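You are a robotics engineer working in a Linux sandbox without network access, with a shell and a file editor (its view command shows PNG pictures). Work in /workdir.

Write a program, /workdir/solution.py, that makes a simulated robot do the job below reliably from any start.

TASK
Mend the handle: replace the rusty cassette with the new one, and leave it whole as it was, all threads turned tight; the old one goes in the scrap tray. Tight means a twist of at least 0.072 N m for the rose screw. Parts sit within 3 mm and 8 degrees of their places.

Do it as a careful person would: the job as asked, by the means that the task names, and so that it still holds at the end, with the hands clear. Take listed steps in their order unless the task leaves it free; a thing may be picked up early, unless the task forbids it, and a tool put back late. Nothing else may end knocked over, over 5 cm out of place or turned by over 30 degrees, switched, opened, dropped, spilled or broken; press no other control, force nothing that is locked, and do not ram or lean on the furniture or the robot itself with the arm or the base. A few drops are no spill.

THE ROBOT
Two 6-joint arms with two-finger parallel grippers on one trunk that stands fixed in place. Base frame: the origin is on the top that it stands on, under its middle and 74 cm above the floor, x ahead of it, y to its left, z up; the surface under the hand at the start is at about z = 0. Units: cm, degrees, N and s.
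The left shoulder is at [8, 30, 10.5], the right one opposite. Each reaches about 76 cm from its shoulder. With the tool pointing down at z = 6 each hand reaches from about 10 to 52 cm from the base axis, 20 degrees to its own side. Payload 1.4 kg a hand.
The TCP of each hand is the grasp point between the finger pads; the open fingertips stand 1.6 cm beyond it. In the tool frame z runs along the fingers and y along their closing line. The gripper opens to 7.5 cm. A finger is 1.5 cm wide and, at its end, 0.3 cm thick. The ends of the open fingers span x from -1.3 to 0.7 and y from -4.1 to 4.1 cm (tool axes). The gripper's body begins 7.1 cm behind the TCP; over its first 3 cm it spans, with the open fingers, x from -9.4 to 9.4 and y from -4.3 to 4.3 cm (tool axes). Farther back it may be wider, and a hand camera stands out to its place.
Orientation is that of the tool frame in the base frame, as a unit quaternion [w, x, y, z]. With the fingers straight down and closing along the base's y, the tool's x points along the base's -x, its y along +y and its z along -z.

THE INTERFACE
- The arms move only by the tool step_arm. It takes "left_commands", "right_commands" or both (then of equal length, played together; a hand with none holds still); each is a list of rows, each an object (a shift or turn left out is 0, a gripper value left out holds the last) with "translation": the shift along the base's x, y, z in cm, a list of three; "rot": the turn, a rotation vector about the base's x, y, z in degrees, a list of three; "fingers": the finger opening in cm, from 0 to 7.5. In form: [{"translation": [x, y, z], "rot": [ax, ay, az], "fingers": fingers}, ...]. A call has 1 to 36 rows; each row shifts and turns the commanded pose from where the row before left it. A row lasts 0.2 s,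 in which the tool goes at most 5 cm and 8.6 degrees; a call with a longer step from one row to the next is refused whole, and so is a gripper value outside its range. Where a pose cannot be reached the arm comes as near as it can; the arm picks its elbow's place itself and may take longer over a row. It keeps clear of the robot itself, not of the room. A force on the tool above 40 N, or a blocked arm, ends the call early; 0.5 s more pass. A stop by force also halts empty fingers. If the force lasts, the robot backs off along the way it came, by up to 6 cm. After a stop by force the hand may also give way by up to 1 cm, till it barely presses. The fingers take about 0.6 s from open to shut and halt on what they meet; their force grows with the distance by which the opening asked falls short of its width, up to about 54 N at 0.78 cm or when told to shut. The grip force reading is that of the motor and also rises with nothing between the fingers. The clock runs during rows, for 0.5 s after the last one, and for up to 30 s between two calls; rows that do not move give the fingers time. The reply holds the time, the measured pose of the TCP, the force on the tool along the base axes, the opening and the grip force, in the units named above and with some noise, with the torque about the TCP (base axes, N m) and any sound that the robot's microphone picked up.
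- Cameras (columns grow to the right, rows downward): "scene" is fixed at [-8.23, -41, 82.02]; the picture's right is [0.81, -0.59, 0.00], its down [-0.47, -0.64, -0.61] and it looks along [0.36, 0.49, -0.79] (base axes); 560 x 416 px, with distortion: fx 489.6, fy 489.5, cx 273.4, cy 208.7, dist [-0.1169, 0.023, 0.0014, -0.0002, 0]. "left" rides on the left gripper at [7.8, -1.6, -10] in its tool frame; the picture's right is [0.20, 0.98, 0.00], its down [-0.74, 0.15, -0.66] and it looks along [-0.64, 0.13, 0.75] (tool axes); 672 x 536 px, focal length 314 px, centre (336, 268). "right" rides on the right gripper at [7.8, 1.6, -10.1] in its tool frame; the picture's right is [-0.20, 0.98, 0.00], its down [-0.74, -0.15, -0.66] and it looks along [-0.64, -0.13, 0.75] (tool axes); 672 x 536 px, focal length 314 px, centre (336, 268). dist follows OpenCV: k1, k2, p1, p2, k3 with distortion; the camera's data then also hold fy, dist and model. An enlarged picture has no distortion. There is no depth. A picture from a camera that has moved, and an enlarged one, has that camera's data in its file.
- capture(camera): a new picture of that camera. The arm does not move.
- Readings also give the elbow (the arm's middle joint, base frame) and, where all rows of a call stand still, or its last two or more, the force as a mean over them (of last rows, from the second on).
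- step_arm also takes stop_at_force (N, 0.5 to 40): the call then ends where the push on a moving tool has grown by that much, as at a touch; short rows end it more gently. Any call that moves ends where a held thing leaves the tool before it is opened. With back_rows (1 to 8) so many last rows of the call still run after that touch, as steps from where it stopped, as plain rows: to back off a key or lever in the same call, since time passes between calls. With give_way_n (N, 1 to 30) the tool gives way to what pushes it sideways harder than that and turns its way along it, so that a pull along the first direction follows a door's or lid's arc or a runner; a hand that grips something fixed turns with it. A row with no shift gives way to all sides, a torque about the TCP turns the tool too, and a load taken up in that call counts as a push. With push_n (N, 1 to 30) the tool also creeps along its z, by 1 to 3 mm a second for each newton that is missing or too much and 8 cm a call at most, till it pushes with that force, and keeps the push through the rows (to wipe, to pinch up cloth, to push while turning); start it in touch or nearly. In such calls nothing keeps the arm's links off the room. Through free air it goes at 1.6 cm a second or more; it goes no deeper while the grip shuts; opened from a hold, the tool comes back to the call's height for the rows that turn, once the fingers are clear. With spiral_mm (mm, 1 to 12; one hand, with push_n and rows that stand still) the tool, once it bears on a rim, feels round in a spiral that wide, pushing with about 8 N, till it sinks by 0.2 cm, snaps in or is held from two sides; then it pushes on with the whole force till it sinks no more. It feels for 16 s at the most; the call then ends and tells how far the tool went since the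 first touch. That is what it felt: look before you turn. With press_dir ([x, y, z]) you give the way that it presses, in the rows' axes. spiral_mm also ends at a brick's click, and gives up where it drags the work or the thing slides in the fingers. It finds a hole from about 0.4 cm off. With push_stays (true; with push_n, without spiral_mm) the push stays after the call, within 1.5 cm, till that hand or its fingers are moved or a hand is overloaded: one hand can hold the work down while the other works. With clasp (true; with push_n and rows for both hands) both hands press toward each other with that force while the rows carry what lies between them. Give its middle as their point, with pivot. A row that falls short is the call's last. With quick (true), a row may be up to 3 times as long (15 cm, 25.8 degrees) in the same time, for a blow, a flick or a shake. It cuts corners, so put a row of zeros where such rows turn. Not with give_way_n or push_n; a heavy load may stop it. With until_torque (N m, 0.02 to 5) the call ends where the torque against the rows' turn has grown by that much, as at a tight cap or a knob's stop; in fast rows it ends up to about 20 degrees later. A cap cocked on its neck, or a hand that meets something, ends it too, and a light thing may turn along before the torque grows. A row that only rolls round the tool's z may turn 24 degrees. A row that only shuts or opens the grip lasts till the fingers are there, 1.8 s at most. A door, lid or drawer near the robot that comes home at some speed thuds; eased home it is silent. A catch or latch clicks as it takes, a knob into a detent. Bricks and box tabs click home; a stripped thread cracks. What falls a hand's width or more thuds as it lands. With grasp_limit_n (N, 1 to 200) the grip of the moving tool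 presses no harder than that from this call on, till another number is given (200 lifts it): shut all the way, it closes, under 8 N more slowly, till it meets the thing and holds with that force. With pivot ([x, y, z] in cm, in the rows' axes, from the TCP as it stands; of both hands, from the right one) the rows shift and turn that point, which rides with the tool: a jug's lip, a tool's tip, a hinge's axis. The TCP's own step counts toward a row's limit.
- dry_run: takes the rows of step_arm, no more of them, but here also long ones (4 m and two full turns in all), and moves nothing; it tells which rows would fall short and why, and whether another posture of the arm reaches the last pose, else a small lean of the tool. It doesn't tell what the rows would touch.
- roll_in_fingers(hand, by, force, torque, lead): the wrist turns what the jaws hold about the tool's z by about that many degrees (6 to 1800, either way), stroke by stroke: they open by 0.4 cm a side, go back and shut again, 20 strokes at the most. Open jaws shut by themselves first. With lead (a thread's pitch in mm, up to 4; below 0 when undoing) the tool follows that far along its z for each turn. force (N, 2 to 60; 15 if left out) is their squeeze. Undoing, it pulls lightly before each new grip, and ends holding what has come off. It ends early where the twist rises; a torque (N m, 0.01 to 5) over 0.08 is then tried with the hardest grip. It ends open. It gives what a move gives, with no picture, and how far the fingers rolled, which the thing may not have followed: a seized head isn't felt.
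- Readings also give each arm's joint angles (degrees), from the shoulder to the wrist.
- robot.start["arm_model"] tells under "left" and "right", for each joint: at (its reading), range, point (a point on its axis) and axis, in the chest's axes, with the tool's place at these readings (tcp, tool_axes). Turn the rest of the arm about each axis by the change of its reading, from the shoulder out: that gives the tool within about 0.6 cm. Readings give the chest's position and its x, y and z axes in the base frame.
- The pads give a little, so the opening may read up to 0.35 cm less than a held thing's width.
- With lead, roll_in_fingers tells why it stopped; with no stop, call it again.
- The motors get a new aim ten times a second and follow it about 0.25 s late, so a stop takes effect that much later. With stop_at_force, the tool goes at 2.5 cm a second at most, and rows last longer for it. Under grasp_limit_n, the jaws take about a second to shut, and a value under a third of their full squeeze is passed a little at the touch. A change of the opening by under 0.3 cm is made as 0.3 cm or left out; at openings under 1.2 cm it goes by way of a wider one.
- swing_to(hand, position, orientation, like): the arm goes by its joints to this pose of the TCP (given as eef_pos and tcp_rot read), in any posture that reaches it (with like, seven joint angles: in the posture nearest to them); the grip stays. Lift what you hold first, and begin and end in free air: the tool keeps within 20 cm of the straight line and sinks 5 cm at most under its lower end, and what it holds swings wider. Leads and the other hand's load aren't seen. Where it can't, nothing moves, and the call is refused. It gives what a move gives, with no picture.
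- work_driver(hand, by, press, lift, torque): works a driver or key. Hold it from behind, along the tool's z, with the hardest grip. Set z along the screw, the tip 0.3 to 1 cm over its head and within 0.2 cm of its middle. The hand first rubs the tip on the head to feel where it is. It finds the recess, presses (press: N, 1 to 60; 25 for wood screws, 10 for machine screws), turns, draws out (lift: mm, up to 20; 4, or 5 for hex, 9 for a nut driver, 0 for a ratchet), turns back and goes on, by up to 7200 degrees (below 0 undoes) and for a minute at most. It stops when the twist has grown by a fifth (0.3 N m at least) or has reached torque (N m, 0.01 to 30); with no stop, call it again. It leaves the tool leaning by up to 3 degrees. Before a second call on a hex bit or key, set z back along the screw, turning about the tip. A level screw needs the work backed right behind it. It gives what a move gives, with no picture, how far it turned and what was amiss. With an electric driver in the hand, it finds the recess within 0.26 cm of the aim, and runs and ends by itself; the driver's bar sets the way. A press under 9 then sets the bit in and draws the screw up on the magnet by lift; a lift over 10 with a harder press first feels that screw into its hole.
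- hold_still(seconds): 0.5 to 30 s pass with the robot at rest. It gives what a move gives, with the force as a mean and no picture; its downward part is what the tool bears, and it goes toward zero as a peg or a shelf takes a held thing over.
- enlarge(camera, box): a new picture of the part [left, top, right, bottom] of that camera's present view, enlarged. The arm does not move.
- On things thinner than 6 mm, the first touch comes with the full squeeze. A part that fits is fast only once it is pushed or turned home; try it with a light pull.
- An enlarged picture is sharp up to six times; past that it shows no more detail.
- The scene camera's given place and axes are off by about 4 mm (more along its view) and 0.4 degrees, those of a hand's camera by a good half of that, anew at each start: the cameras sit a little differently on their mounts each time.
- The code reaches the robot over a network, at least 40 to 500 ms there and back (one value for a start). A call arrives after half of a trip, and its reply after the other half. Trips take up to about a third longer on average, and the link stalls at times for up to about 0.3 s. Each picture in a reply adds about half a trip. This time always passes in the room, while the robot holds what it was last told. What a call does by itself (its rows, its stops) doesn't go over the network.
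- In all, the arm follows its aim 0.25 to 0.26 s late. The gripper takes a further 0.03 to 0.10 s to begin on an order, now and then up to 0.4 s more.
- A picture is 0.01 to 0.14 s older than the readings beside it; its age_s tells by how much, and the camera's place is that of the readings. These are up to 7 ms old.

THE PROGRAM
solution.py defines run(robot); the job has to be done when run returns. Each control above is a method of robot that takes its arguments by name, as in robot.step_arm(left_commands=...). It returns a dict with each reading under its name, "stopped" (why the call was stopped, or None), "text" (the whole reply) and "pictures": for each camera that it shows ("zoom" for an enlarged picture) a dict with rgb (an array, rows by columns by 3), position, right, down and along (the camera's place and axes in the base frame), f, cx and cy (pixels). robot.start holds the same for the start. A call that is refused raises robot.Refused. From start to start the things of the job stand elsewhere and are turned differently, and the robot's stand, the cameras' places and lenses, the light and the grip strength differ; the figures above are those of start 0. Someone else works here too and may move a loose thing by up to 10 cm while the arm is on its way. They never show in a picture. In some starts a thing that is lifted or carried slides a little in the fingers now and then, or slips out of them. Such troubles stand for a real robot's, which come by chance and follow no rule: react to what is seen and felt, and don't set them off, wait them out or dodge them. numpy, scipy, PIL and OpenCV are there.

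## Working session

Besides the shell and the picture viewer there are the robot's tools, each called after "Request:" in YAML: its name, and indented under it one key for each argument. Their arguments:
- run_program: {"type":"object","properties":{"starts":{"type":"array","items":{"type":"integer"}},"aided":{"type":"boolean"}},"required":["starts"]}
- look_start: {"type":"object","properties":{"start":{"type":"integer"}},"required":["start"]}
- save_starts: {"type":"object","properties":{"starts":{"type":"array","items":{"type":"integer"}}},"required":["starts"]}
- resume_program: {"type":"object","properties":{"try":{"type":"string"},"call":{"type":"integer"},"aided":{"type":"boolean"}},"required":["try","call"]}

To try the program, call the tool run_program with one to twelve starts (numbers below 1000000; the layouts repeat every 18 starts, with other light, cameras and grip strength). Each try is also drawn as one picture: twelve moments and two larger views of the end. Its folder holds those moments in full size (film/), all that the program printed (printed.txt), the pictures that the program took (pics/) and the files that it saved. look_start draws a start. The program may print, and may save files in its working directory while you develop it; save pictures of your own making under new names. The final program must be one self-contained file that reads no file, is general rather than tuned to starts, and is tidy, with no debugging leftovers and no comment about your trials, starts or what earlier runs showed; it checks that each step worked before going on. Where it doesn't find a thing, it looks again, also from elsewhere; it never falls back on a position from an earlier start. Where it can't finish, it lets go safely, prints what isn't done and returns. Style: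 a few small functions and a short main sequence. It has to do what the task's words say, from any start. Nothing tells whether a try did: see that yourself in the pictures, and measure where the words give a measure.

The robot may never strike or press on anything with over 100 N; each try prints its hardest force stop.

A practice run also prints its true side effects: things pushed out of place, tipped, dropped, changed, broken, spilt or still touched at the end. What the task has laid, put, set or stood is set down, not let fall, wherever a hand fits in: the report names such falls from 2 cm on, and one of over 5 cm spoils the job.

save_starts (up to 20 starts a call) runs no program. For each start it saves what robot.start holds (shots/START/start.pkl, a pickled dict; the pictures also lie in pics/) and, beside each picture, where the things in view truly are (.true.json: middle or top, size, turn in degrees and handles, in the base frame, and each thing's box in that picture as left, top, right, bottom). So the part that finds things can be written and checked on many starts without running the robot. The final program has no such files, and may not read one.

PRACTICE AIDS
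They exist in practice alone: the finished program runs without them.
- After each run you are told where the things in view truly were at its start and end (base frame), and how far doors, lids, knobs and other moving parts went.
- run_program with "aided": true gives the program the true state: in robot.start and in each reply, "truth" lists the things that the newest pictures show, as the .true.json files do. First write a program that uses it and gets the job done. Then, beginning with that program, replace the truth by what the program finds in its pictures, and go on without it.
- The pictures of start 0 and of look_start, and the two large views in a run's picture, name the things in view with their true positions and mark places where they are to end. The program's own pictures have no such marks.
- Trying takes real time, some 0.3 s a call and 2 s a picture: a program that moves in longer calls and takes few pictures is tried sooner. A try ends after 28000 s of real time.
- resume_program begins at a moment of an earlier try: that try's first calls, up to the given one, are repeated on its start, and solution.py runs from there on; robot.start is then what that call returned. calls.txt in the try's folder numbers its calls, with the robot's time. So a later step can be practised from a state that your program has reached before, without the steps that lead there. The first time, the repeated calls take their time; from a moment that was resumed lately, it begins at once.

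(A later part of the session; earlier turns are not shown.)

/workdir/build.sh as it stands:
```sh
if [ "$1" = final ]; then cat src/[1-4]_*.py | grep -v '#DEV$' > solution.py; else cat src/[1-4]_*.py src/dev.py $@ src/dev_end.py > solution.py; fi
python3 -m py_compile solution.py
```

```bash
cd /workdir; sed -n 292,456p src/4_job.py
```

```text
                and clear(apply(tool, hand_points(2 * part.radius + PLAY_OPEN)), self.solids(part), .3 * spare)
                and norm(apply(tool, CAMERA)[:2] - hand.base[:2]) > 9 + spare
                and all(hand.reaches(each, 5 + 4 * spare) for each in (tool, raised(farther, lift))))

    def plans(self, part, T, places):
        """The hands and grasps that can take a part from T to one of the places, the easiest first."""
        for group in grasps(part, T):
            ways = [(hand, G) for hand, G in product(self.hands, group) if workable(T @ G)]
            for hand, G in sorted(ways, key=lambda way: self.cost(way[0], T @ way[1]) + min(
                    way[0].effort(place @ way[1]) for place in places)):
                if self.usable(hand, part, T, G) and any(self.usable(hand, part, place, G) for place in places):
                    yield hand, G

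    def stops(self, part, places):
        """The places; then spots on the door from which a new grip takes the part to one of them, or nearer to upright."""
        yield places
        for spot in self.parking(part):
            if next(self.plans(part, spot, places), None):
                yield [spot]
        for roll in (70, 90, 180) * int(tilt_of(part.T) > 45):
            yield list(rolled(part, self.parking(part), roll))

    def choose_grasp(self, part, places):
        for goals in self.stops(part, places):
            for way in self.plans(part, part.T, goals):
                return way
        raise Failed("no hand can take it where it has to go")

    def choose_place(self, part, places):
        G = inv(self.held)
        for goals in chain(self.stops(part, places), [self.parking(part)]):
            for place in sorted(goals, key=lambda place: self.cost(self.hand, place @ G)):
                if self.usable(self.hand, part, place, G, spare=0):
                    return place
        raise Failed("the hand cannot put it down anywhere")

    # ---- moving parts

    def bring(self, part, places, within=.3):
        """Takes the part to one of the places(), through whatever happens to it on the way."""
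        self.load, self.tried, laid, balks = part, [], False, 0
        for _ in range(12):
            try:
                if self.held is None:
                    if (laid or part is self.new) and any(near(part.T, T, part.period, within) for T in places()):
                        return
                    self.pick(part, places())
                    balks = 0
                if self.held is not None:
                    laid = False
                    self.put(part, self.choose_place(part, places() if balks < 2 else self.parking(part)))
                    laid = True
            except Failed as trouble:
                print(f"The {part.name}: {trouble}.")
                balks += 1
                self.recover(part)
                if isinstance(trouble, Stuck) and part is self.plate:
                    for y in SCREWS:
                        self.undo(y, THREAD - 2)
        raise Failed(f"the {part.name} could not be moved")

    def park(self, part):
        self.bring(part, lambda: self.parking(part))

    def mount(self, part):
        self.bring(part, part.mounted)

    def mount_plate(self):
        for _ in range(6):
            self.centre_screws()
            try:
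                return self.mount(self.plate)
            except Askew as trouble:
                print(f"The plate: {trouble}.")
                self.park(self.plate)
        raise Failed("the screws do not enter their threads")

    def scrap(self, part):
        def places():
            middle = self.tray.T[:2, 3]
            return spots([middle + .8 * unit(hand.base[:2] - middle) for hand in self.hands], .4)

        self.bring(part, places, .7)

    def holds(self, part):
        return self.held is not None and -.5 - any(part.box) < self.hand.width - 2 * part.radius < .5

    def recover(self, part):
        """Comes straight up, and looks for the part unless it is still in the fingers."""
        hand = self.hand
        hand.step([{}] * 4)
        if not self.holds(part):
            if self.held is not None and norm((hand.tool @ self.held - part.T)[:2, 3]) > 2:
                part.T = at_height(hand.tool @ self.held, DOOR_TOP)
            self.held = None
            hand.grip(min(7.5, 2 * part.radius + PLAY_OPEN))
        hand.rise(11)
        if self.held is None:
            self.find(part, fallen=True)

    def pick(self, part, places):
        """Takes the part up, unless it turns out to lie otherwise than was planned for."""
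        hand, G = self.choose_grasp(part, places)
        print("PLAN", part.name, hand.side, "yaw", round(yaw_of(part.T @ G)), "lean", round(180 - tilt_of(G)), TRUTH.get("t"), "call", TRUTH.get("n"))  #DEV
        self.use(hand)
        self.tried.append(part.T @ G)
        hand.travel(raised(part.T @ G, way_out(part.T)), fingers=min(7.5, 2 * part.radius + PLAY_OPEN))
        self.tried.pop()
        hand.sight_door()
        expected = part.T
        self.locate(part)
        if not near(part.T, expected, part.period, .4):
            return
        goal = part.T @ G
        hand.settle(raised(goal, min(way_out(part.T), part.height + .3)), .12)
        self.lower(goal, .45)
        hand.settle(goal)
        hand.squeeze(2 * part.radius - .4, then=0)
        print("   gripped", hand.width, hand.force, (inv(goal) @ hand.tool)[:3, 3])  #DEV
        self.held = inv(G)
        if not self.holds(part):
            raise Failed("it is not between the fingers")
        if part is self.plate and on_spindle(part.T):
            self.lift_screws()
        for force in (40, 40) if part.snaps else (15, 25):
            if hand.move(raised(goal, way_out(part.T)), speed=.8, stop_at_force=force) or not self.holds(part):
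                break
        else:
            hand.move(goal, speed=.4, stop_at_force=8)
            self.held = None
            raise Stuck("it does not come off")
        print("   lifted", hand.width, hand.force, (inv(raised(goal, way_out(part.T))) @ hand.tool)[:3, 3])  #DEV
        if not self.holds(part):
            raise Failed("it has slipped out of the fingers")

    def lower(self, goal, slack, beyond=0):
        """Goes down to the goal. A stop on the way may be the joints' friction, so it tries again."""
        for force in (8, 8, 12):
            self.hand.move(raised(goal, -beyond), speed=.4, stop_at_force=force)
            print("   lowered", self.hand.force, (self.hand.tool - goal)[:3, 3], rotvec(self.hand.tool[:3, :3] @ goal[:3, :3].T))  #DEV
            if (self.hand.tool - goal)[2, 3] < slack:
                return
        self.tried.append(goal)
        raise Failed("something is in the way down")

    def carry(self, part, goal):
        """Takes the held part to the tool's goal slowly and low, so that it cannot fall far."""
        hand, solids = self.hand, self.solids(part) + [(np.eye(4), 0, 0, 0, 0, 200, DOOR_TOP)]
        points = np.r_[hand_points(hand.width), apply(self.held, part.underside())]
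        way = hand.way(hand.tool, goal, 2)
        heights = [next((z for z in np.arange(5, TRAVEL, .3) if clear(apply(at_height(T, z - .7), points), solids, .6)), TRAVEL)
                   for T in way]
        print("   carry", np.array(heights))  #DEV
        goals = [hand.hover(T, z) for T, z in zip(way, ndimage.maximum_filter1d(heights, 3))]
        hand.go(hand.rows(goals + [hand.within_reach(goal)], 1.5))

    def put(self, part, place):
        hand = self.hand
        print("   to", place[:3, 3], round(yaw_of(place)), "yaw", round(yaw_of(place @ inv(self.held))), TRUTH.get("t"), "call", TRUTH.get("n"))  #DEV
        self.carry(part, raised(place, way_out(place) + .5) @ inv(self.held))
        hand.sight_door()
        if part is self.rusty and place[2, 3] < DOOR_TOP:
            place = pose(self.tray_shift()) @ place
        self.see_held(part)
        goal = place @ inv(self.held)
```

```bash
cd /workdir; awk '$2>880 && $2<1135' runs/127_start368/calls.txt | cut -c1-120 | tr '\n' ';' ; echo; ls runs/127_start368; ls runs/127_start368/pics | grep png | awk -F_ '$1>380 && $1<530' | tr '\n' ' '; cat runs/127_start368/printed.txt | head -30
```

```text
420 880.4 s step_arm;421 882.4 s step_arm;422 887.3 s step_arm;423 890.1 s step_arm;424 892.2 s step_arm;425 893.4 s step_arm;426 895.2 s step_arm;427 896.2 s step_arm;428 898.3 s step_arm;429 901.1 s step_arm;430 903.4 s step_arm;431 905.4 s step_arm;432 909.2 s step_arm;433 911.2 s step_arm;434 913.6 s step_arm;435 917.5 s step_arm;436 917.6 s capture;437 917.8 s enlarge;438 923.5 s step_arm;439 929.3 s step_arm;440 929.4 s capture;441 929.6 s enlarge;442 930.9 s step_arm;443 931.9 s step_arm;444 934.3 s step_arm;445 935.3 s step_arm;446 936.3 s step_arm;447 937.4 s step_arm;448 940.1 s step_arm;449 942.2 s step_arm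;450 945.9 s step_arm;451 946.0 s capture;452 946.2 s enlarge;453 947.3 s step_arm;454 948.4 s step_arm;455 949.4 s step_arm;456 950.4 s step_arm;457 954.0 s step_arm;458 955.8 s step_arm;459 956.8 s step_arm;460 958.2 s step_arm;461 959.7 s step_arm;462 959.8 s enlarge;463 962.8 s step_arm;464 962.9 s capture;465 963.1 s enlarge;466 964.4 s step_arm;467 965.4 s step_arm;468 967.8 s step_arm;469 970.5 s step_arm;470 972.6 s step_arm;471 978.6 s step_arm;472 978.7 s capture;473 978.9 s enlarge;474 982.5 s step_arm;475 983.5 s step_arm;476 984.5 s step_arm;477 985.5 s step_arm;478 987.0 s step_arm;479 988.0 s step_arm;480 989.2 s step_arm;481 990.6 s step_arm;482 991.7 s step_arm;483 993.3 s step_arm;484 993.4 s capture;485 993.7 s enlarge;486 997.5 s step_arm;487 998.5 s step_arm;488 999.5 s step_arm;489 1000.5 s step_arm;490 1002.0 s step_arm;491 1003.2 s step_arm;492 1004.4 s step_arm;493 1005.8 s step_arm;494 1006.8 s step_arm;495 1012.1 s step_arm;496 1012.2 s capture;497 1012.5 s enlarge;498 1016.5 s step_arm;499 1017.7 s step_arm;500 1018.7 s step_arm;501 1019.8 s step_arm;502 1021.0 s step_arm;503 1022.2 s step_arm;504 1023.5 s step_arm;505 1024.9 s step_arm;506 1026.6 s step_arm;507 1030.2 s step_arm;508 1030.3 s capture;509 1030.6 s enlarge;510 1034.5 s step_arm;511 1035.6 s step_arm;512 1036.6 s step_arm;513 1037.6 s step_arm;514 1040.4 s step_arm;515 1041.4 s step_arm;516 1043.0 s step_arm;517 1044.3 s step_arm;518 1044.4 s enlarge;519 1046.2 s step_arm;520 1047.4 s step_arm;521 1049.4 s step_arm;522 1049.5 s capture;523 1051.8 s step_arm;524 1057.3 s step_arm;525 1059.3 s step_arm;526 1059.4 s capture;527 1059.6 s capture;528 1060.0 s enlarge;529 1060.6 s enlarge;530 1061.1 s enlarge;531 1064.6 s step_arm;532 1064.7 s capture;533 1069.1 s step_arm;534 1069.2 s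 capture;535 1072.3 s step_arm;536 1072.4 s capture;537 1089.7 s step_arm;538 1093.7 s step_arm;539 1093.8 s capture;540 1094.0 s capture;541 1094.7 s enlarge;542 1095.2 s enlarge;543 1095.7 s enlarge;544 1096.3 s enlarge;545 1096.9 s enlarge;546 1100.3 s step_arm;547 1100.5 s capture;548 1104.8 s step_arm;549 1104.9 s capture;550 1108.0 s step_arm;551 1108.1 s capture;552 1123.1 s enlarge;553 1125.5 s step_arm;554 1127.1 s step_arm;555 1128.2 s step_arm;556 1128.3 s capture;557 1131.2 s step_arm;558 1131.3 s capture;559 1131.5 s capture;560 1132.1 s enlarge;561 1132.6 s enlarge;562 1133.1 s enlarge;563 1133.6 s enlarge;564 1134.1 s enlarge;
calls.txt
film
film.png
pics
printed.txt
solution.py
407_right.png 425_right.png 426_zoom.png 429_left.png 438_left.png 467_left.png 488_left.png 489_zoom.png 492_right.png 493_zoom.png 504_right.png 505_zoom.png 515_zoom.png 517_right.png 518_zoom.png 525_right.png 526_zoom.png The lever: something is in the way down.
The lever: something is in the way down.
The lever: something is in the way down.
The lever: it is not where it was.
The lever: no hand can take it where it has to go.
The lever: no hand can take it where it has to go.
The lever: no hand can take it where it has to go.
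The lever: no hand can take it where it has to go.
The lever: no hand can take it where it has to go.
The lever: no hand can take it where it has to go.
The lever: no hand can take it where it has to go.
The lever: no hand can take it where it has to go.
Not done, as the lever could not be moved: press on the lever.
```

View /workdir/tmp/tray.png

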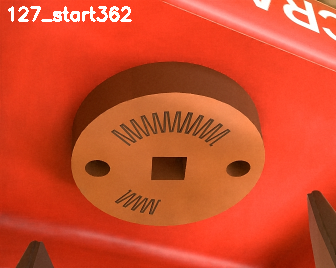

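```bash
cd /workdir; ls runs/127_start368/pics | grep png | awk -F_ '$1>=515 && $1<600' | tr '\n' ' '; cat mont.py | head -20
```

```text
515_zoom.png 517_right.png 518_zoom.png 525_right.png 526_zoom.png 538_right.png 539_zoom.png 550_right.png 551_zoom.png 562_right.png 563_zoom.png 573_zoom.png 577_scene.png 581_left.png 582_left.png 583_zoom.png 584_zoom.png 585_zoom.png 587_left.png 589_left.png 591_left.png 594_right.png 595_right.png 596_zoom.png 597_zoom.png 598_zoom.png 599_zoom.png import sys
from PIL import Image, ImageDraw
# usage: mont.py out cols scale files...
out,cols,sc=sys.argv[1],int(sys.argv[2]),float(sys.argv[3])
fs=sys.argv[4:]
ims=[Image.open(f).convert('RGB') for f in fs]
ims=[i.resize((int(i.width*sc),int(i.height*sc)),Image.LANCZOS) for i in ims]
w=max(i.width for i in ims);h=max(i.height for i in ims)
M=Image.new('RGB',(w*cols,h*((len(ims)+cols-1)//cols)))
for k,i in enumerate(ims):
    ImageDraw.Draw(i).text((3,3),'/'.join(fs[k].split('/')[-3::2]),fill=(255,0,255))
    M.paste(i,(w*(k%cols),h*(k//cols)))
M.save(out)
```

```bash
cd /workdir; P=runs/127_start368/pics; python3 mont.py tmp/m.png 4 .55 $P/518_zoom.png $P/525_right.png $P/526_zoom.png $P/538_right.png $P/539_zoom.png $P/550_right.png $P/551_zoom.png $P/562_right.png $P/563_zoom.png $P/573_zoom.png $P/595_right.png $P/591_left.png; cat src/2_shape.py
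```

```text
# ---------------------------------------------------------------- shapes

def ring(radius, z, y=0, count=48):
    a = np.arange(count) * 2 * np.pi / count
    return np.c_[radius * np.cos(a), y + radius * np.sin(a), z + 0 * a]


def drum(*profile):
    return np.concatenate([ring(radius, z) for radius, z in profile])


def square(side, z):
    return apply(flat(0, 0, z, 45), ring(side / 2 ** .5, 0, count=4))


def bar(half, bottom, top, length, bevel):
    return np.r_[grid([-half, half], [0, length - bevel], [bottom + bevel, top - bevel]),
                 grid([bevel - half, half - bevel], [0, length - bevel], [bottom, top]),
                 grid([bevel - half, half - bevel], [length], [bottom + bevel, top - bevel])]


def along(loops, step=.1):
    """Points at even steps along closed lines, and the line's direction at each."""
    points, directions = [], []
    for loop in loops:
        sides = np.roll(loop, -1, 0) - loop
        ends = np.cumsum(norm(sides, axis=1))
        at = np.arange(step / 2, ends[-1], step)
        side = np.searchsorted(ends, at)
        directions.append(unit(sides[side]))
        points.append(loop[side] + sides[side] - (ends[side] - at)[:, None] * directions[-1])
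    return np.concatenate(points), np.concatenate(directions)


def outline(view, T, bodies):
    """The outline of convex bodies at T as the view shows it, in their own frame."""
    pixels = [view.project(apply(T, body)).astype(np.float32) for body in bodies]
    hulls = [cv2.convexHull(each, returnPoints=False).ravel() for each in pixels]
    parts = []
    for body, hull in zip(bodies, hulls):
        points, directions = along([body[hull]])
        free = [all(cv2.pointPolygonTest(each[other], tuple(pixel), True) < 1 for each, other in zip(pixels, hulls))
                for pixel in view.project(apply(T, points))]
        parts.append((points[free], directions[free]))
    return tuple(map(np.concatenate, zip(*parts)))


def slopes(view, sigma):
    """The colours' gradients as complex numbers, in units of the picture's grain."""
    down_, right = np.gradient(view.blurred(sigma), axis=(0, 1))
    slope = right + 1j * down_
    return slope / (3 * np.median(norm(slope[::4, ::4], axis=-1)) + .003)


def sample_complex(image, pixels):
    return sample(image.real, pixels) + 1j * sample(image.imag, pixels)


def normals(view, points, directions):
    return unit(view.project(points + .01 * directions) - view.project(points)) @ [1j, -1]


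def edge_field(view, blur):
    """At an edge, the square of its normal as a complex number."""
    slope = slopes(view, 1.5)
    return ndimage.gaussian_filter((slope ** 2).sum(-1) / (norm(slope, axis=-1) ** 2 + 1), blur)


def on_edges(view, T, lines, places, blur):
    """For each of the places in the frame T, how well the lines run along edges there, up to 1."""
    points, ahead = (apply(T, placed(each, places)) for each in (lines[0], lines[0] + lines[1]))
    pixels = view.project(points)
    score = (sample_complex(edge_field(view, blur), pixels) / normals(view, points, ahead - points) ** 2).real
    return (score * view.shows(pixels)).mean(1)


def peaks(places, score, apart, least):
    """Up to three of the places that score best and lie apart, as poses."""
    for _ in range(3):
        if score.max() > least:
            best = places[score.argmax()]
            peaks.score = score.max()  #DEV
            yield flat(*best)
            score = np.where(norm(places[:, :2] - best[:2], axis=1) < apart, -1, score)


def matches(view, T, lines, places, blur, least=-1):
    """The poses near T at which the lines run best along edges."""
    score = on_edges(view, T, lines, places, blur * view.scale(T[:3, 3]))
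    return (T @ place for place in peaks(places, score, .25, least))


def nearest_edges(view, slope, points, directions, reach):
    """For each point of a line: whether an edge runs near it, its pixel, and the way to its brighter side."""
    normal, offsets = normals(view, points, directions), np.arange(-reach - 1, reach + 2)
    across = np.c_[normal.real, normal.imag]
    pixels = view.project(points)[:, None] + offsets[:, None] * across[:, None]
    turned = sample_complex(slope, pixels) / normal[:, None, None]
    strength, sideways = norm(turned.real, axis=-1), norm(turned.imag, axis=-1)
    crests = ((strength >= np.roll(strength, 1, 1)) & (strength >= np.roll(strength, -1, 1)) & (strength > .7)
              & (sideways < .5 * strength) & (abs(offsets) <= reach) & view.shows(pixels))
    each, peak = np.arange(len(points)), np.argmax(crests * np.log1p(strength) / (1 + (offsets / reach) ** 2), 1)
    before, at, after = (strength[each, peak + i] for i in (-1, 0, 1))
    shift = np.clip((before - after) / 2 / np.minimum(before - 2 * at + after, -1e-6), -1, 1)
    brighter = np.sign(turned.real[each, peak].sum(-1))
    return crests[each, peak], pixels[each, peak] + shift[:, None] * across, brighter[:, None] * across


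def fit_edges(view, T, lines_at, doubt, blur):
    """Fits a pose near T, and how far light bleeds over edges. Gives it and the share of the lines seen."""
    slope, x, doubt = slopes(view, 1.2), np.zeros(7), np.r_[doubt, 1]
    for reach in (8, 5, 3, 2):
        now = T @ nudge(x)
        points, directions = lines_at(now)
        seen, edge, across = nearest_edges(view, slope, apply(now, points), directions @ now[:3, :3].T, reach)

        def misfit(x):
            return ((view.project(apply(T @ nudge(x), points)) - edge) * across).sum(1)[seen] - x[6]

        for _ in range(2):
            weight = 1 / (1 + (3 * misfit(x) / reach) ** 2)
            x = least_squares(lambda x: np.r_[weight * misfit(x) / blur, x / doubt], x, method="lm", ftol=1e-3).x
    fit_edges.x = x  #DEV
    shown = view.shows(view.project(apply(now, points))).mean()
    return T @ nudge(x), np.sum(abs(misfit(x)) < 1.5) / len(points) / max(shown, .7)


def rim_support(view, field, inside, body, poses, gap):
    """For each pose of a convex body: along its outline, the sums of edges, of the fall of inside, and of 1."""
    ways = ring(1, 0, count=24)[:, :2]
    pixels = view.project(body[::1 + (len(body) > 30)] @ poses[:, :3, :3].transpose(0, 2, 1) + poses[:, None, :3, 3])
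    corners = np.take_along_axis(pixels, (pixels @ ways.T).argmax(1)[..., None], 1)
    sides, outward = np.roll(corners, -1, 1) - corners, unit(ways + np.roll(ways, -1, 0))
    return sum(np.array([(sample_complex(field, at) / (outward @ [1, 1j]) ** 2).real * view.shows(at),
                         sample(inside, at - gap * outward) - sample(inside, at + gap * outward), np.ones(at.shape[:2])])
               * (norm(sides, axis=-1) + 1e-3) for at in (corners + share * sides for share in (.17, .5, .83))).sum(-1)


@dataclass(eq=False)
class Part:
    """A thing whose frame T lies at the middle of its underside, and has no yaw when it is mounted."""
    name: str
    colours: tuple          # the least and most logarithms of red and blue over green, and of green over the picture's
    radius: float
    height: float
    seat: float = 0         # the height of its underside when mounted
    tip: float = 0          # the fingertips' height over its underside when it is held
    box: tuple = (0, 0, 0, 0)   # seen from above, it reaches its radius beyond this rectangle
    bodies: tuple = ()      # convex clouds of points
    marks: tuple = ()       # closed lines on its top
    mouth: tuple = ()       # and on its underside, if that looks different
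    hanging: tuple = ()     # the lower ends of what it takes along
    period: int = 180       # it is the same after this turn
    turns: tuple = (0,)     # the yaws at which it is sought
    yaws: tuple = tuple(range(-180, 180, 15))   # from where it can be gripped
    snaps: bool = False     # it is a push fit
    blur: float = 2.5       # the doubt of its edges in pixels
    T: np.ndarray = None

    @property
    def middle(self):
        return np.array([0, self.box[3] / 2, self.height / 2])

    def mounted(self):
        return [flat(0, 0, self.seat, yaw) for yaw in range(0, 360, self.period)]

    def solid(self):
        return (self.T, *self.box, self.radius, self.T[2, 3] + max(self.height, 1.7))

    def band(self, low, high, step):
        """Points at its top's height that lie between low and high beyond its outline."""
        x0, x1, y0, y1 = np.add(self.box, np.array([-1, 1, -1, 1]) * (self.radius + high))
        points = grid(*(np.linspace(a, b, int((b - a) / step) + 2) for a, b in ((x0, x1), (y0, y1))), [self.height])
        beyond = outside(points, *self.box) - self.radius
        return points[(beyond >= low) & (beyond <= high + .01)]

    def underside(self):
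        """Points under and round it, and under what hangs from it."""
        points = self.band(-9, 0, .5) * [1, 1, 0]
        points[points[:, 1] > 2 * self.radius, 2] = 2.8     # a bar
        return np.concatenate([points, *self.bodies, *self.hanging])

    def lines(self, view, T, marks=None):
        shown = self.mouth if self.mouth and apply(inv(T), view.T[:3, 3])[2] < 0 else self.marks[:marks]
        lines = [outline(view, T, self.bodies)] + [along([mark]) for mark in shown]
        return tuple(map(np.concatenate, zip(*lines)))

    def fits(self, view, T, reach, turn, count):
        """So many poses, at most reach and turn from T, that fit its edges, each with the share that it explains."""
        if self.marks and on_spindle(T) and T[2, 3] < SPINDLE_TOP - .8:
            turn = 0    # the spindle holds its yaw, and hides the hole that tells it
        shifts = np.linspace(-reach, reach, 2 * int(reach / .12) + 1)
        doubt = np.array([reach / 2, reach / 2, .2, 3, 3, 6 if turn else .01])
        lines = [each[::3] for each in self.lines(view, T, marks=1 if turn > 15 else None)]
        places = grid(shifts, shifts, [0], range(-12, 13, 2) if any(self.box) and reach > .3 else [0])
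        for T in islice(matches(view, T, lines, places, .08), count):
            if self.marks:  # the first is round, and the others tell its yaw
                T, share = fit_edges(view, T, lambda T: self.lines(view, T, marks=1), doubt * [1, 1, 1, 1, 1, .01], self.blur)
            if self.marks[1:]:
                T = next(matches(view, T, along(self.marks[1:]), grid([0], [0], [0], range(-turn, turn + 1, 2)), .03))
            if len(self.marks) != 1:
                T, share = fit_edges(view, T, lambda T: self.lines(view, T), doubt, self.blur)
            yield T, share

    def measure(self, view, guesses, reach, turn, least):
        """Its pose near the first guess or, on better evidence, another; None if less than that share of its edges is seen."""
        best, most = None, 0
        for i, guess in enumerate(guesses):
            for T, share in self.fits(view, guess, reach, turn, 1 if i else 3):
                score = share - .12 * min(norm((T - guess)[:3, 3]) / reach, 1.5)
                if share > least + (i > 0) * self.blur / 100 and score > most + self.blur / 50 and (T - guess)[2, 3] > -.8:
                    best, most = T, score
                    self.share = share  #DEV
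                    if share > .87:
                        return best
        return best

    def alike(self, view):
        """How like the part's colour each pixel is, up to 1."""
        image = view.blurred(.8)
        colours = np.dstack([image[..., [0, 2]] - image[..., 1:2], image[..., 1] - np.percentile(image[..., 1], 60)])
        return np.exp(-norm((colours - np.clip(colours, *self.colours)) / [.1, .1, .2], axis=-1) ** 2).astype(np.float32)

    def likeness(self, view, T):
        return mean_at(view, self.alike(view), self.band(-9, -.3, .8), np.array([[*T[:3, 3], yaw_of(T)]]), .3)[0]

    def likely(self, view, places):
        """The places at which the picture looks like the part, the best first."""
        alike, step = self.alike(view), 1.6 if self.box[0] else .8
        places = places[view.shows(view.project(places[:, :3])) & (unit(view.T[:3, 3] - places[:, :3])[:, 2] > .55)]
        within = mean_at(view, alike, self.band(-9, -.3, step), places, .3) if len(places) else np.zeros(0)
        places, within = places[within > .4], within[within > .4]
        if not len(places):
            return []
        score = within - mean_at(view, alike, self.band(.8, 1.9, step), places, .1)
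        if not any(self.box):
            score += on_edges(view, np.eye(4), along([ring(self.radius, self.height)], .4), places, 2)
        return list(peaks(places, score, 2, .35))

    def support(self, view, poses, gap):
        """How well each of the poses suits the view's edges and colours, to within the gap."""
        pixels = gap * view.scale(poses[0, :3, 3])
        images = (1 + gap) * edge_field(view, pixels / 2), cv2.GaussianBlur(self.alike(view), (0, 0), pixels / 2)
        edges, fall, length = sum(rim_support(view, *images, body, poses, pixels) for body in self.bodies)
        score = (.6 * edges + .5 * fall) / length
        facing = np.maximum((unit(view.T[:3, 3] - poses[:, :3, 3]) * poses[:, :3, 2]).sum(1), 0)
        for mark in self.marks[:2]:
            edges, _, length = rim_support(view, *images, mark, poses, pixels)
            score += .5 * facing * (edges / length - .2)
        return score

    def tumbled(self, views, seeds):
        """The pose, however tilted, that best suits all the views, or None.

        Many guesses climb at once, each by steps like its best ones before, and the worst drop out."""
        random = np.random.default_rng(0)
        best = np.resize([raised(T, .5) @ about(self.middle, [0, roll, 0]) for T in seeds
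                          for roll in range(0, 360, 90 if any(self.box) else 180)], (100, 4, 4))
        steps = random.normal(size=(100, 250, 6)) * np.repeat((1.5, 15) if any(self.box) else (1.3, 35), 3)
        for gap in np.maximum(.6 * .88 ** np.arange(16), .12):
            steps[:, :2] = [0] * 6, [0, 0, 0, 180, 0, 0]
            poses = np.array([T @ nudges(some, self.middle) for T, some in zip(best, steps)])
            score = np.mean([self.support(view, poses.reshape(-1, 4, 4), gap) for view in views], 0).reshape(len(best), -1)
            kept = np.argsort(-score.max(1))[:len(best) * 3 // 4 + 1]
            good = steps[kept[:, None], 2 + np.argsort(-score[kept, 2:])[:, :16]]
            best, steps = poses[kept, score[kept].argmax(1)], random.normal(size=(len(kept), 250, 16)) @ (good - good[:, :1]) / 4
        self.score = score.max()  #DEV
        return best[0] if score.max() > .4 else None


class Plate(Part):
    def measure(self, view, guesses, reach, turn, least):
        """Its square hole leaves a quarter turn open, which the screws' holes tell."""
        T = super().measure(view, guesses, reach, min(turn, 44), least)
        if T is None or turn < 45 or on_spindle(T):
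            return T
        rough = np.minimum(norm(slopes(view, 1.5), axis=-1), 1.5)
        holes = np.array([ring(.3, self.height, y) for y in SCREWS])
        return max(T, T @ flat(0, 0, 0, 90), key=lambda T: sample(rough, view.project(apply(T, holes))).mean(1).prod())


class Tray(Part):
    def mounted(self):
        return []

    def measure(self, view, guesses, *_):
        """The pose nearest to the guess that takes in the ground under its colour, some of which may be hidden, or None."""
        guess = next(guesses)
        ground = grid(*[np.arange(-12, 12, .2)] * 2, [0], [0]) + [*guess[:2, 3], 0, 0]
        covered = mean_at(view, self.alike(view), grid([0], [0], [0, self.height]), ground, 0) > .75
        covered = ndimage.binary_opening(covered.reshape(120, 120), iterations=2).ravel()
        if covered.sum() < 900:
            return None
        points = apply(inv(guess), ground[covered, :3][::7])
        places = grid(*[np.arange(-3, 3.1, .2)] * 2, [0], range(-10, 11, 2))
        within = (outside(placed(points, places), -5.9, 5.9, -4.9, 4.9) == 0).mean(1)
        best = np.argmax(within - norm(places * [.01, .01, 0, .002], axis=1))
        self.share = within[best], covered.sum()  #DEV
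        return guess @ inv(flat(*places[best])) if within[best] > .93 else None


def screw_head(view, T):
    """Where in the frame T the top of a screw's head is; not a number if none is seen near its origin."""
    found = T
    for reach, step in ((.45, .025), (.04, .008)):
        places = grid(*[np.arange(-reach, reach, step)] * 2, [0], [0])
        found = next(matches(view, found, along([ring(.29, 0), ring(.36, 0)], .06), places, .015, .4), None)
        if found is None:
            return np.full(3, np.nan)
    return (inv(T) @ found)[:3, 3]


def screw_heads(view, T, top):
    """How far each screw's head seems to be from its place in the frame T, with its top at that height."""
    return [screw_head(view, T @ pose([0, y, top])) for y in SCREWS]


def handle_parts():
    brown = (.25, -1.5, -3), (.65, -.5, -1.05)
    cassette = dict(radius=2.44, height=1, seat=3.5, tip=.15, bodies=(drum((2.44, 0), (2.44, 1)),),
                    marks=(ring(2.44, 1), square(.86, 1), *(ring(.3, 1, y) for y in SCREWS)))
    return [
        Part("lever", brown, 1, 4, 6.1, 2, (0, 0, 0, 10), period=360, turns=range(0, 360, 10), yaws=(-90, 90),
             snaps=True, blur=14,
             bodies=(drum((1.2, 0), (1.2, .3)), drum((1, 0), (1, 3.88), (.85, 4.03)), bar(.85, 2.85, 3.82, 11, .2))),
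        Part("cover", brown, 2.84, 2.6, 3.5, .9, period=360, yaws=tuple(range(18, 360, 36)), snaps=True,
             bodies=(drum((2.83, 0), (2.85, 2.25), (2.7, 2.6)),), marks=(ring(.68, 2.6),), mouth=(ring(2.6, 0),)),
        Plate("plate", ((-.1, -.2, -.8), (.15, .1, -.15)), 2.5, .8, 4.5, .3,
              yaws=(*range(-45, 46, 15), *range(135, 226, 15)),
              bodies=(drum((2.5, 0), (2.5, .8)),), marks=(ring(2.5, .8), square(.86, .8)),
              hanging=[ring(.25, -1.7, y, 6) for y in SCREWS]),
        Part("rusty cassette", ((.5, -1.2, -1.5), (1, -.5, -.2)), **cassette),
        Part("new cassette", ((-2, .15, -1.5), (-.25, 1, .5)), **cassette),
        Tray("tray", ((.9, -1.3, -3), (2.5, .3, 1)), .7, 2.2, box=(-5.3, 5.3, -4.3, 4.3), turns=range(0, 180, 10),
             bodies=(grid([-9, 9], [-8, 8], [0, 2.2]),))]


def on_spindle(T):
    return norm(T[:2, 3]) < .6


def resting(part, origin, yaw=0):
    """The places (x, y, z, yaw) on the table and the door at which a part may lie."""
    step = .8 if any(part.box) else .35
    places = grid(np.arange(4, 58, step), np.arange(-54, 46, step), [0], np.add(part.turns, yaw)) - np.r_[origin, 0]
    places[outside(places, -7, 7, -6, 15) == 0, 2] = DOOR_TOP
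    return places
```

View /workdir/tmp/m.png

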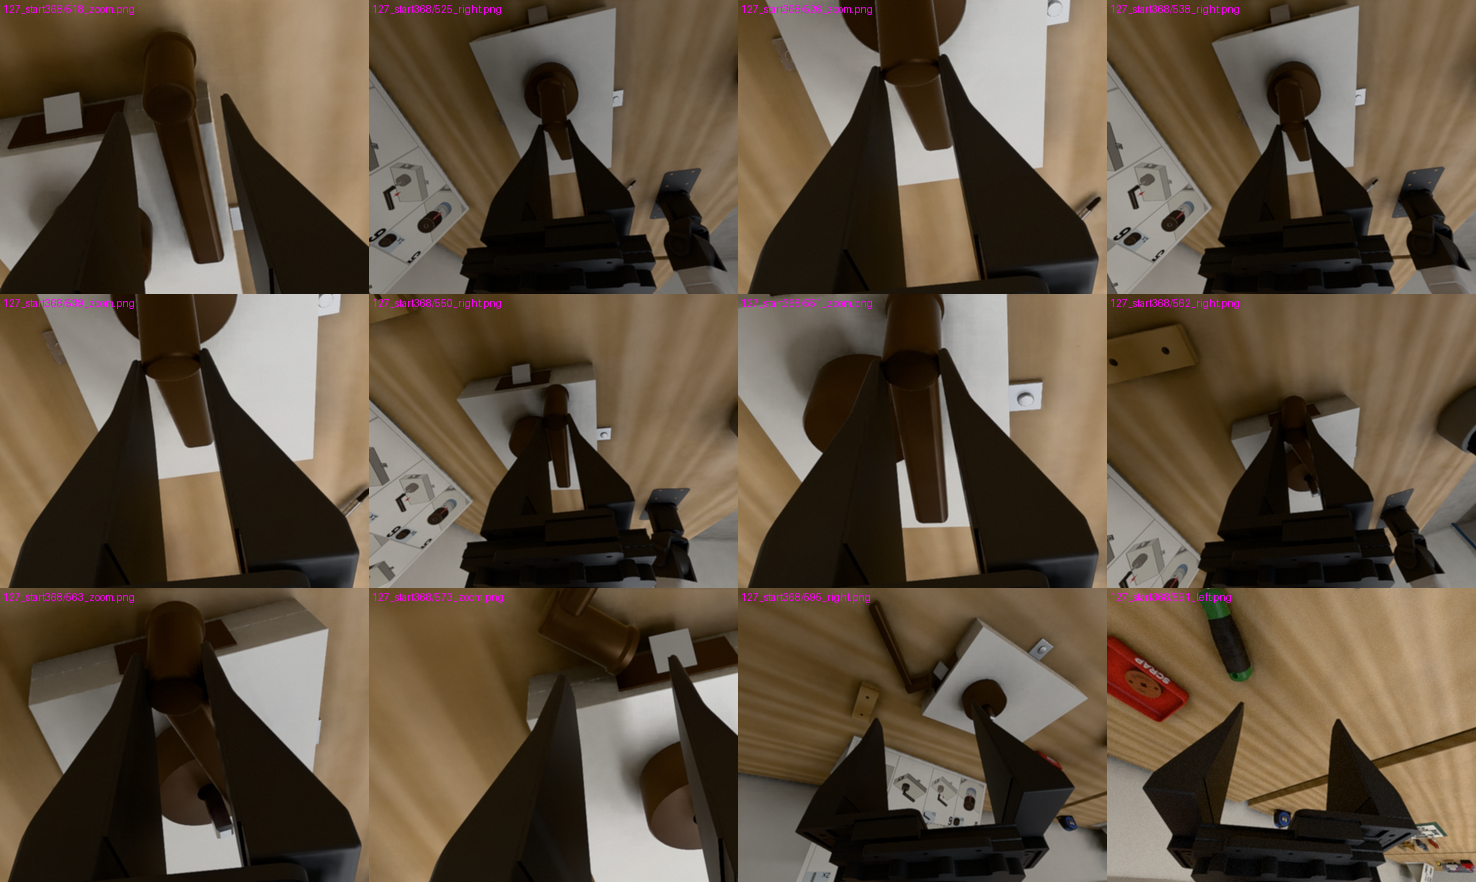

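```bash
cd /workdir; cp solution.py final_v2.py; cp -r src src_bak20; sh build.sh; cat src/3_hand.py; cat src/dev.py | head -120
```

```text
# ---------------------------------------------------------------- the arms

JOINTS = [0, 1, 3, 4, 5, 6]
# How far the readings may be off: joints, camera mount, base, sag and wrist, which last, and the
# play of the tool's pose, which changes with the posture.
DOUBT = np.r_[1, .7, 1.2, 3, 3, 4, [.17] * 3, [.2] * 3, 1.5, 1.5, .7, .5, [.3] * 3, [.06] * 3, [.2] * 3]
MOUNT, PLAY = slice(6, 12), slice(19, 25)
TRAVEL = 13.6               # at this height of the TCP, hand and load clear everything


class Hand:
    """One arm, which learns from its camera how far its readings are from the truth."""

    def __init__(self, robot, side):
        self.robot, self.side = robot, side
        model, chest = robot.start["arm_model"][side], np.array(robot.start["chest position"])
        self.axis, self.point, self.zero, self.range = (
            np.array(model[key])[JOINTS] for key in ("axis", "point", "at", "range"))
        self.point = self.point + chest
        axes = Rotation.from_matrix(np.transpose(model["tool_axes"])).as_matrix()
        self.rest = pose(model["tcp"] + chest, axes)
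        self.origin = np.zeros(3)
        self.error, self.cov, self.learnt_at = np.zeros(len(DOUBT)), np.diag(DOUBT ** 2), np.zeros(6)
        self.heard = ""
        self.take(robot.start)
        self.aim = self.read
        self.wide = self.view(robot.start["pictures"][side])

    def take(self, reply):
        w, x, y, z = reply[self.side + "_tcp_rot"]
        self.read = pose(reply[self.side + "_eef_pos"], Rotation.from_quat([x, y, z, w]).as_matrix())
        self.q = np.array(reply[self.side + "_joint angles"])[JOINTS]
        self.width = reply[self.side + "_grip_width"]
        self.force = np.array(reply.get(self.side + "_mean force", reply[self.side + "_force"]))  #DEV
        self.twist = reply[self.side + "_moment"][2]  #DEV
        self.heard += str(reply.get("heard", ""))
        self.stopped = reply.get("stopped")
        self.reply = reply  #DEV

    def chain(self, q):
        """The tool's pose at these joint angles, and each joint's axis and place."""
        T, axes, points = np.eye(4), [], []
        for axis, point, turn in zip(self.axis, self.point, q - self.zero):
            axes.append(T[:3, :3] @ axis)
            points.append(apply(T, point))
            T = T @ about(point, axis * turn)
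        return T @ self.rest, np.array(axes), np.array(points)

    def joints(self, read):
        """The joint angles for a pose, or None."""
        q, azimuth = self.zero.copy(), heading(read[:3, 3] - self.point[0])
        q[0], q[5] = azimuth * self.axis[0, 2], wrap(yaw_of(read) - azimuth) * self.axis[5, 2]
        for _ in range(12):
            T, axes, points = self.chain(q)
            miss = np.r_[read[:3, 3] - T[:3, 3], rotvec(read[:3, :3] @ T[:3, :3].T)]
            if abs(miss).max() < .01:
                return q
            J = np.r_[np.radians(np.cross(axes, T[:3, 3] - points)).T, axes.T]
            step = np.linalg.solve(J.T @ J + 1e-6 * np.eye(6), J.T @ miss)
            q = q + step * min(1, 25 / abs(step).max())
        return None

    def fading(self, q):
        keep = np.ones(len(DOUBT))
        keep[PLAY] = np.exp(-norm((q - self.learnt_at) * [1, 1, 1, 1, 1, .2]) / 15)
        return keep

    def true(self, read, q, error=None):
        """Where the tool truly is when it reads so."""
        e = self.error * self.fading(q) if error is None else error
        _, axes, points = self.chain(q)
        turns = e[:6].copy()
        turns[1] += e[15] * (norm(points[3, :2] - points[0, :2]) / 35 - 1)
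        T = pose(e[12:15] - self.origin)
        for axis, point, turn in zip(axes, points, turns):
            T = T @ about(point, axis * turn)
        T = T @ pose(e[16:19] @ [axes[4], np.cross(axes[5], axes[4]), axes[5]]) @ read
        return pose(T[:3, 3] + e[19:22], rot(e[22:25]) @ T[:3, :3])

    @property
    def tool(self):
        return self.true(self.read, self.q)

    @property
    def base(self):
        return self.point[0] - self.origin

    def order(self, goal):
        """The reading at which the tool truly is at the goal, and its joint angles or None."""
        read, q = pose(self.origin) @ goal, self.q
        for _ in range(2):
            read = read @ inv(self.true(read, q)) @ goal
            q = self.joints(read)
            if q is None:
                return read, None
        return read @ inv(self.true(read, q)) @ goal, q

    def reaches(self, goal, roll=6):
        """Whether the arm gets there with a bent elbow, short of its joints' ends and with so much roll to spare."""
        q, room = self.order(goal)[1], np.ptp(self.range, axis=1) / 2 - [2, 2, 2, 2, 2, roll]
        return q is not None and q[2] > 20 and np.all(abs(q - self.range.mean(1)) < room)

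    def effort(self, goal):
        """Grows with the reach and with the wrist's roll."""
        out = goal[:2, 3] - self.base[:2]
        return norm(out) / 2 + abs(wrap(yaw_of(goal) - heading(out))) / 15

    def within_reach(self, goal):
        """The goal, leant outward as far as the arm needs that."""
        x, y = unit(goal[:2, 3] - self.base[:2])
        for lean in range(0, 46, 3):
            leant = about(goal[:3, 3], [lean * y, -lean * x, 0]) @ goal
            if self.reaches(leant, roll=0):
                return leant
        raise Failed(f"the {self.side} hand cannot reach {goal[:3, 3].round(1)}")

    def hover(self, T, height):
        return self.within_reach(at_height(T, height))

    # ---- moving

    def step(self, rows, **options):
        """Plays rows while the other hand holds its pose. Tells whether they ran to the end."""
        for i in range(0, len(rows), 36):
            commands = {side + "_commands": [{}] * len(rows[i:i + 36]) for side in ("left", "right")}
            commands[self.side + "_commands"] = rows[i:i + 36]
            reply = self.robot.step_arm(**commands, **options)
            self.take(reply)
            if self.stopped or "out of reach" in reply["text"]:
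                print("   stop:", (reply["stopped"] or reply["text"].split("out of reach")[1].split("\n")[0])[:200 - 120 * bool(self.stopped)], self.tool[:3, 3])  #DEV
                self.aim = self.read
                return False
        return True

    def rows(self, goals, speed=2.5, turn=8.4):
        """The rows that lead straight from goal to goal."""
        rows = []
        for goal in goals:
            read = self.order(goal)[0]
            rows += rows_between(self.aim, read, speed, turn)
            self.aim = read
        return rows

    def follow(self, goals, speed=2.5, **options):
        return self.step(self.rows(goals, speed) + [{}], **options)

    def way(self, start, end, step):
        """The poses between two, so far apart at most in the angles of the first joints."""
        a, b = (self.order(self.within_reach(T))[1] for T in (start, end))
        count = int(max(abs(b - a) / np.minimum(step * np.array([1, 1, 1, 2, 2, 3]), 24))) + 2
        return [self.true(self.chain(q)[0], q) for q in np.linspace(a, b, count)]

    def go(self, rows):
        if not self.step(rows + [{}]):
            trouble = "has lost its load" if "left the tool" in str(self.stopped) else "was stopped"
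            raise Failed(f"the {self.side} hand {trouble} on its way")

    def travel(self, goal, fingers=None):
        """Up, across and down to the goal, leaning outward wherever the arm needs that."""
        goals = [self.within_reach(goal)]
        if norm((goal - self.tool)[:2, 3]) > 1.5 or abs(wrap(yaw_of(goal) - yaw_of(self.tool))) > 20:
            height = max(TRAVEL, goal[2, 3])
            way = self.way(at_height(self.tool, height), at_height(goal, height), 24)
            goals = [self.hover(T, height) for T in way] + goals
        rows = self.rows(goals, 3)
        if fingers is not None:
            rows[len(rows) // 2]["fingers"] = fingers
        self.go(rows)

    def move(self, goal, **options):
        return self.follow([goal], **options)

    def settle(self, goal, within=.07):
        """In free air: takes out what the soft joints have left of the way to the goal."""
        read = self.order(goal)[0]
        rows = rows_between(self.aim, read)
        self.aim = read
        if norm(rows[0]["translation"]) > .03 or norm(rows[0]["rot"]) > .2:
            self.step(rows + [{}])
        for gain in (.9, .7, .6):
            shift, turn = read[:3, 3] - self.read[:3, 3], rotvec(read[:3, :3] @ self.read[:3, :3].T)
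            if norm(shift) < within and norm(turn) < .7:
                break
            self.step(rows_between(pose(), nudge(gain * np.r_[shift, turn])) + [{}])

    def rise(self, height):
        self.move(self.hover(self.tool, max(height, self.tool[2, 3])), speed=.8)

    def stand_aside(self):
        """Folds the arm to its own side, where it is out of the other's way."""
        self.travel(flat(*self.base[:2], 0, 40 * np.sign(self.point[0, 1])) @ pose([24, 0, 15], down(0)), fingers=7.5)

    def grip(self, opening):
        self.step([{"fingers": opening}, {}, {}])

    def squeeze(self, opening, then):
        """Closes so slowly that the fingers do not jolt what they meet, and then goes to another opening."""
        rows = [{"fingers": each} for each in np.arange(opening, self.width - .2, .32)[::-1]]
        self.step(rows + [{}, {"fingers": then}, {}, {}])

    # ---- seeing

    def view(self, picture):
        view = View(picture)
        view.mount = inv(self.read) @ view.T
        view.T = self.camera(view)
        return view

    def camera(self, view):
        return self.tool @ view.mount @ nudge(self.error[MOUNT])

    def look(self):
        self.wide = self.view(self.robot.capture(camera=self.side)["pictures"][self.side])
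        return self.wide

    def zoom(self, points, margin):
        """An enlarged picture of the points and so many cm round them."""
        wide, points = self.wide, np.reshape(points, (-1, 3))
        wide.T = self.camera(wide)
        pixels = np.clip(wide.project(points), 0, wide.size)
        span = np.ptp(pixels, axis=0) + 2 * margin * wide.scale(points.mean(0))
        half = wide.size / 2 * np.clip(max(span / wide.size), 1 / 6, .9)
        middle = np.clip((pixels.min(0) + pixels.max(0)) / 2, half, wide.size - half)
        box = [int(round(edge)) for edge in np.r_[middle - half, middle + half]]
        return self.view(self.robot.enlarge(camera=self.side, box=box)["pictures"]["zoom"])

    def learn(self, view, misfit):
        """Kalman update of the arm's errors by misfit(tool, camera), unless that is implausible."""
        keep = self.fading(self.q)
        root = np.linalg.cholesky(self.cov * np.outer(keep, keep) + np.diag(DOUBT ** 2 * (1 - keep ** 2) + 1e-10))

        def residuals(z):
            error = self.error * keep + root @ z
            tool = self.true(self.read, self.q, error)
            return np.r_[misfit(tool, tool @ view.mount @ nudge(error[MOUNT])), z]

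        fit = least_squares(residuals, np.zeros(len(DOUBT)), method="lm", ftol=1e-3)
        self.cost = fit.cost  #DEV
        if fit.cost > 14:
            return False
        self.error, self.learnt_at = self.error * keep + root @ fit.x, self.q
        self.cov = root @ inv(fit.jac.T @ fit.jac) @ root.T
        view.T = self.camera(view)
        return True

    def sight_door(self, first=False):
        """Corrects the arm's errors by the door's edges. Tells whether enough of them were seen."""
        view = self.look()
        before = self.tool  #DEV
        if first:
            view.T = inv(match_door(view, grid(*[np.arange(-5, 5, .5)] * 2, [0], [-8, -4, 0, 4, 8]))) @ view.T
        edges = door_edges(view, 24 if first else 10)
        for kept in [edges] + [edges[:i] + edges[i + 1:] for i in range(len(edges))]:
            if len(kept) >= (3 if first else 2) and self.learn(view, lambda _, camera: edge_misfit(camera, kept)):
                print("   door", self.side, len(kept), "of", len(edges), round(self.cost, 1), self.tool[:3, 3] - before[:3, 3], rotvec(self.tool[:3, :3] @ before[:3, :3].T))  #DEV
                return True
        print("   door NOT SEEN", self.side, len(edges)); dump("nodoor", self, view)  #DEV
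        return False

    def turn_to(self, goal):
        """Under a sideways load, which the readings do not show: turns the tool as the goal, by the door's edges."""
        def residuals(x):
            camera = pose(x[:3]) @ about(tool[:3, 3], x[3:]) @ view.T
            return np.r_[edge_misfit(camera, edges) if edges else [], x / [.1, .1, .1, .4, .4, .4]]

        for _ in range(6):
            view, tool = self.look(), self.tool
            edges = door_edges(view, 10)
            bend = least_squares(residuals, np.zeros(6), loss="soft_l1").x
            turn = rotvec(goal[:3, :3] @ tool[:3, :3].T) - bend[3:]
            print("   turn", len(edges), "read", (tool - goal)[:3, 3], "bend", bend, "turn", turn, self.force); self.turn = turn  #DEV
            if norm(turn[:2]) < .22 and abs(turn[2]) < .5:
                break
            self.step(rows_between(pose(), nudge(np.r_[0, 0, 0, turn])) + [{}])

    def sight_tip(self, side):
        """Corrects the camera's place on the hand by one fingertip."""
        corner = np.array([.57, side * (self.width / 2 + .15), TIP])
        view = self.zoom(apply(self.tool, corner), 0)
        pixel = fingertip(view)
        dump("tip", self, view)  #DEV
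        return pixel is not None and self.learn(
            view, lambda tool, camera: (view.project(apply(tool, corner), camera) - pixel) / 2.5)


def rows_between(a, b, longest=4.5, widest=8.4):
    shift, turn = b[:3, 3] - a[:3, 3], rotvec(b[:3, :3] @ a[:3, :3].T)
    count = int(max(norm(shift) / longest, norm(turn) / widest)) + 1
    return [{"translation": (shift / count).tolist(), "rot": (turn / count).tolist()} for _ in range(count)]


import pickle, copy, time
np.set_printoptions(precision=2, suppress=True, linewidth=200)
import builtins
def print(*a, **k):
    if "OFFLINE" in globals(): return builtins.print(*a, **k)
    with open("log.txt", "a") as f: builtins.print(*a, **k, file=f)
    if a and str(a[0]).startswith(("The ", "A screw", "Not done", "RESULT")): builtins.print(*a, **k)
DUMPS = [0]
TRUTH = {}
def dump(name, hand, view, **more):
    DUMPS[0] += 1
    v = dict(view.__dict__); v["log"] = cv2.imencode(".png", np.rint(np.exp(view.log) - 8).clip(0, 255).astype(np.uint8))[1]
    v = {k: x for k, x in v.items() if k in ("T", "f", "centre", "size", "log", "mount")}
    pickle.dump(dict(view=v, tool=hand.tool, side=hand.side, width=hand.width, origin=hand.origin, error=hand.error, truth=TRUTH.get("now"), **more), open(f"d{DUMPS[0]:03d}_{name}.pkl", "wb"))
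class Spy:
    def __init__(s, robot): s.r = robot; s.start = pickle.load(open(f'/workdir/runs/{RESUME[0]}/start.pkl', 'rb')) if RESUME else robot.start; pickle.dump(dict(s.start), open('start.pkl', 'wb')); s.Refused = robot.Refused; s.n = 0; TRUTH["start"] = robot.start.get("truth")
    def __getattr__(s, name):
        def call(**k):
            r = getattr(s.r, name)(**k); s.n += 1
            if "truth" in r and r.get("pictures"): TRUTH["now"] = r["truth"]; TRUTH.setdefault("last", {t["name"]: t for t in TRUTH["start"] or []}).update({t["name"]: t for t in r["truth"]})
            if r.get("heard"): print("   HEARD", r["heard"], "at", r.get("time_s"))
            if "time_s" in r: TRUTH["t"] = r["time_s"]
            TRUTH["n"] = s.n
            return r
        return call
def true_things(word):
    return [(t["centre"], t["yaw"], t.get("tilt")) for t in TRUTH.get("now") or [] if word in t["name"] and "centre" in t]
STATE = {}
NAMES = {"lever": "door lever", "cover": "rose cover", "plate": "rose plate", "tray": "scrap tray"}
def spindle():
    c = [t for t in TRUTH["start"] if t["name"] == "rose cover"][0]["centre"]
    return np.array([c[0], c[1], 0])
def true_pose(name, truth=None):
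    for t in truth or TRUTH.get("now") or []:
        if t["name"] == NAMES.get(name, name) and "centre" in t:
            T = flat(*(np.r_[t["centre"][:2], t["foot_top_z"][0]] - spindle()), t["yaw"] + (0 if name == "tray" else 90))
            return T @ pose([0, -4.93, 0]) if name == "lever" else T
EXPERIMENT = None
RESUME = None   # (run folder, step)
def _checkpoints():
    depth, count = [0], [0]
    def wrap_(f):
        def g(job, *a, **k):
            if depth[0]: return f(job, *a, **k)
            count[0] += 1
            if RESUME and count[0] == 1:
                wides = {h.side: h.wide for h in job.hands}
                s = pickle.load(open(f"/workdir/runs/{RESUME[0]}/step{RESUME[1]:02d}.pkl", "rb"))
                for h, d in zip(job.hands, s["hands"]): h.__dict__.update(d)
                for p, T in zip(job.parts + [job.tray], s["parts"]): p.T = T
                job.__dict__.update(s["job"]); job.hand = None if s["hand"] is None else job.hands[s["hand"]]
                TRUTH.update(s["truth"]); job.robot.n = TRUTH["n"]
                for h in job.hands: h.wide = wides[h.side]
            if RESUME and count[0] < RESUME[1]: return
            pickle.dump(dict(hands=[{k: v for k, v in h.__dict__.items() if k not in ("robot", "reply")} | {"wide": None} for h in job.hands], parts=[p.T for p in job.parts + [job.tray]], truth=TRUTH,
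                job={k: v for k, v in job.__dict__.items() if k in ("origin", "held")}, hand=None if job.hand is None else job.hands.index(job.hand)), open(f"step{count[0]:02d}.pkl", "wb"))
            print(f"=== STEP {count[0]} {getattr(f, 'n', f.__name__)} after call {TRUTH.get('n')} t {TRUTH.get('t')}")
            depth[0] += 1
            if RESUME and count[0] > RESUME[-1]: raise SystemError
            try: return (EXPERIMENT or f)(job, *a, **k)
            finally: depth[0] -= 1
        return g
    for n in ("survey", "find", "bring", "undo", "tighten", "mount_plate"): setattr(Job, n, wrap_(getattr(Job, n)))
def report(job, part, view, T, found):
    true = true_pose(part.name) if TRUTH.get("start") else None
    dump("wide" if T is None else "held" if job.held is not None and part is not job.tray else "locate", job.hand, view, part=part.name, T=T, found=found, true=true)
    if T is None: return
    show = lambda A: None if A is None else f"{A[:3, 3]} {yaw_of(A):.0f}"
    print("   see", part.name, show(T), "->", None if found is None else f"{(found - T)[:3, 3]} {rotvec(found[:3, :3] @ T[:3, :3].T).round(1)}", np.round(getattr(part, "share", 0), 2),
          "| err", None if found is None or true is None else f"{(found - true)[:3, 3].round(1)} {wrap(yaw_of(found) - yaw_of(true), part.period):.0f}", true_things(NAMES.get(part.name, part.name)) if found is None else "")
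def screws(hand, note, pic=False):
    if not TRUTH.get("start"): return
    hand.zoom([0, 0, 5.5], 3.5)
    S = spindle()
    print(f"{note:14s}", [((np.array(t["centre"]) - S).round(2).tolist(), t["tilt"], t["foot_top_z"][0]) + ((t["yaw"],) if "screw" not in t["name"] or pic else ()) for t in TRUTH["now"] if t["name"] in ("rose screw", "rose plate", "new cassette")], hand.force)
```

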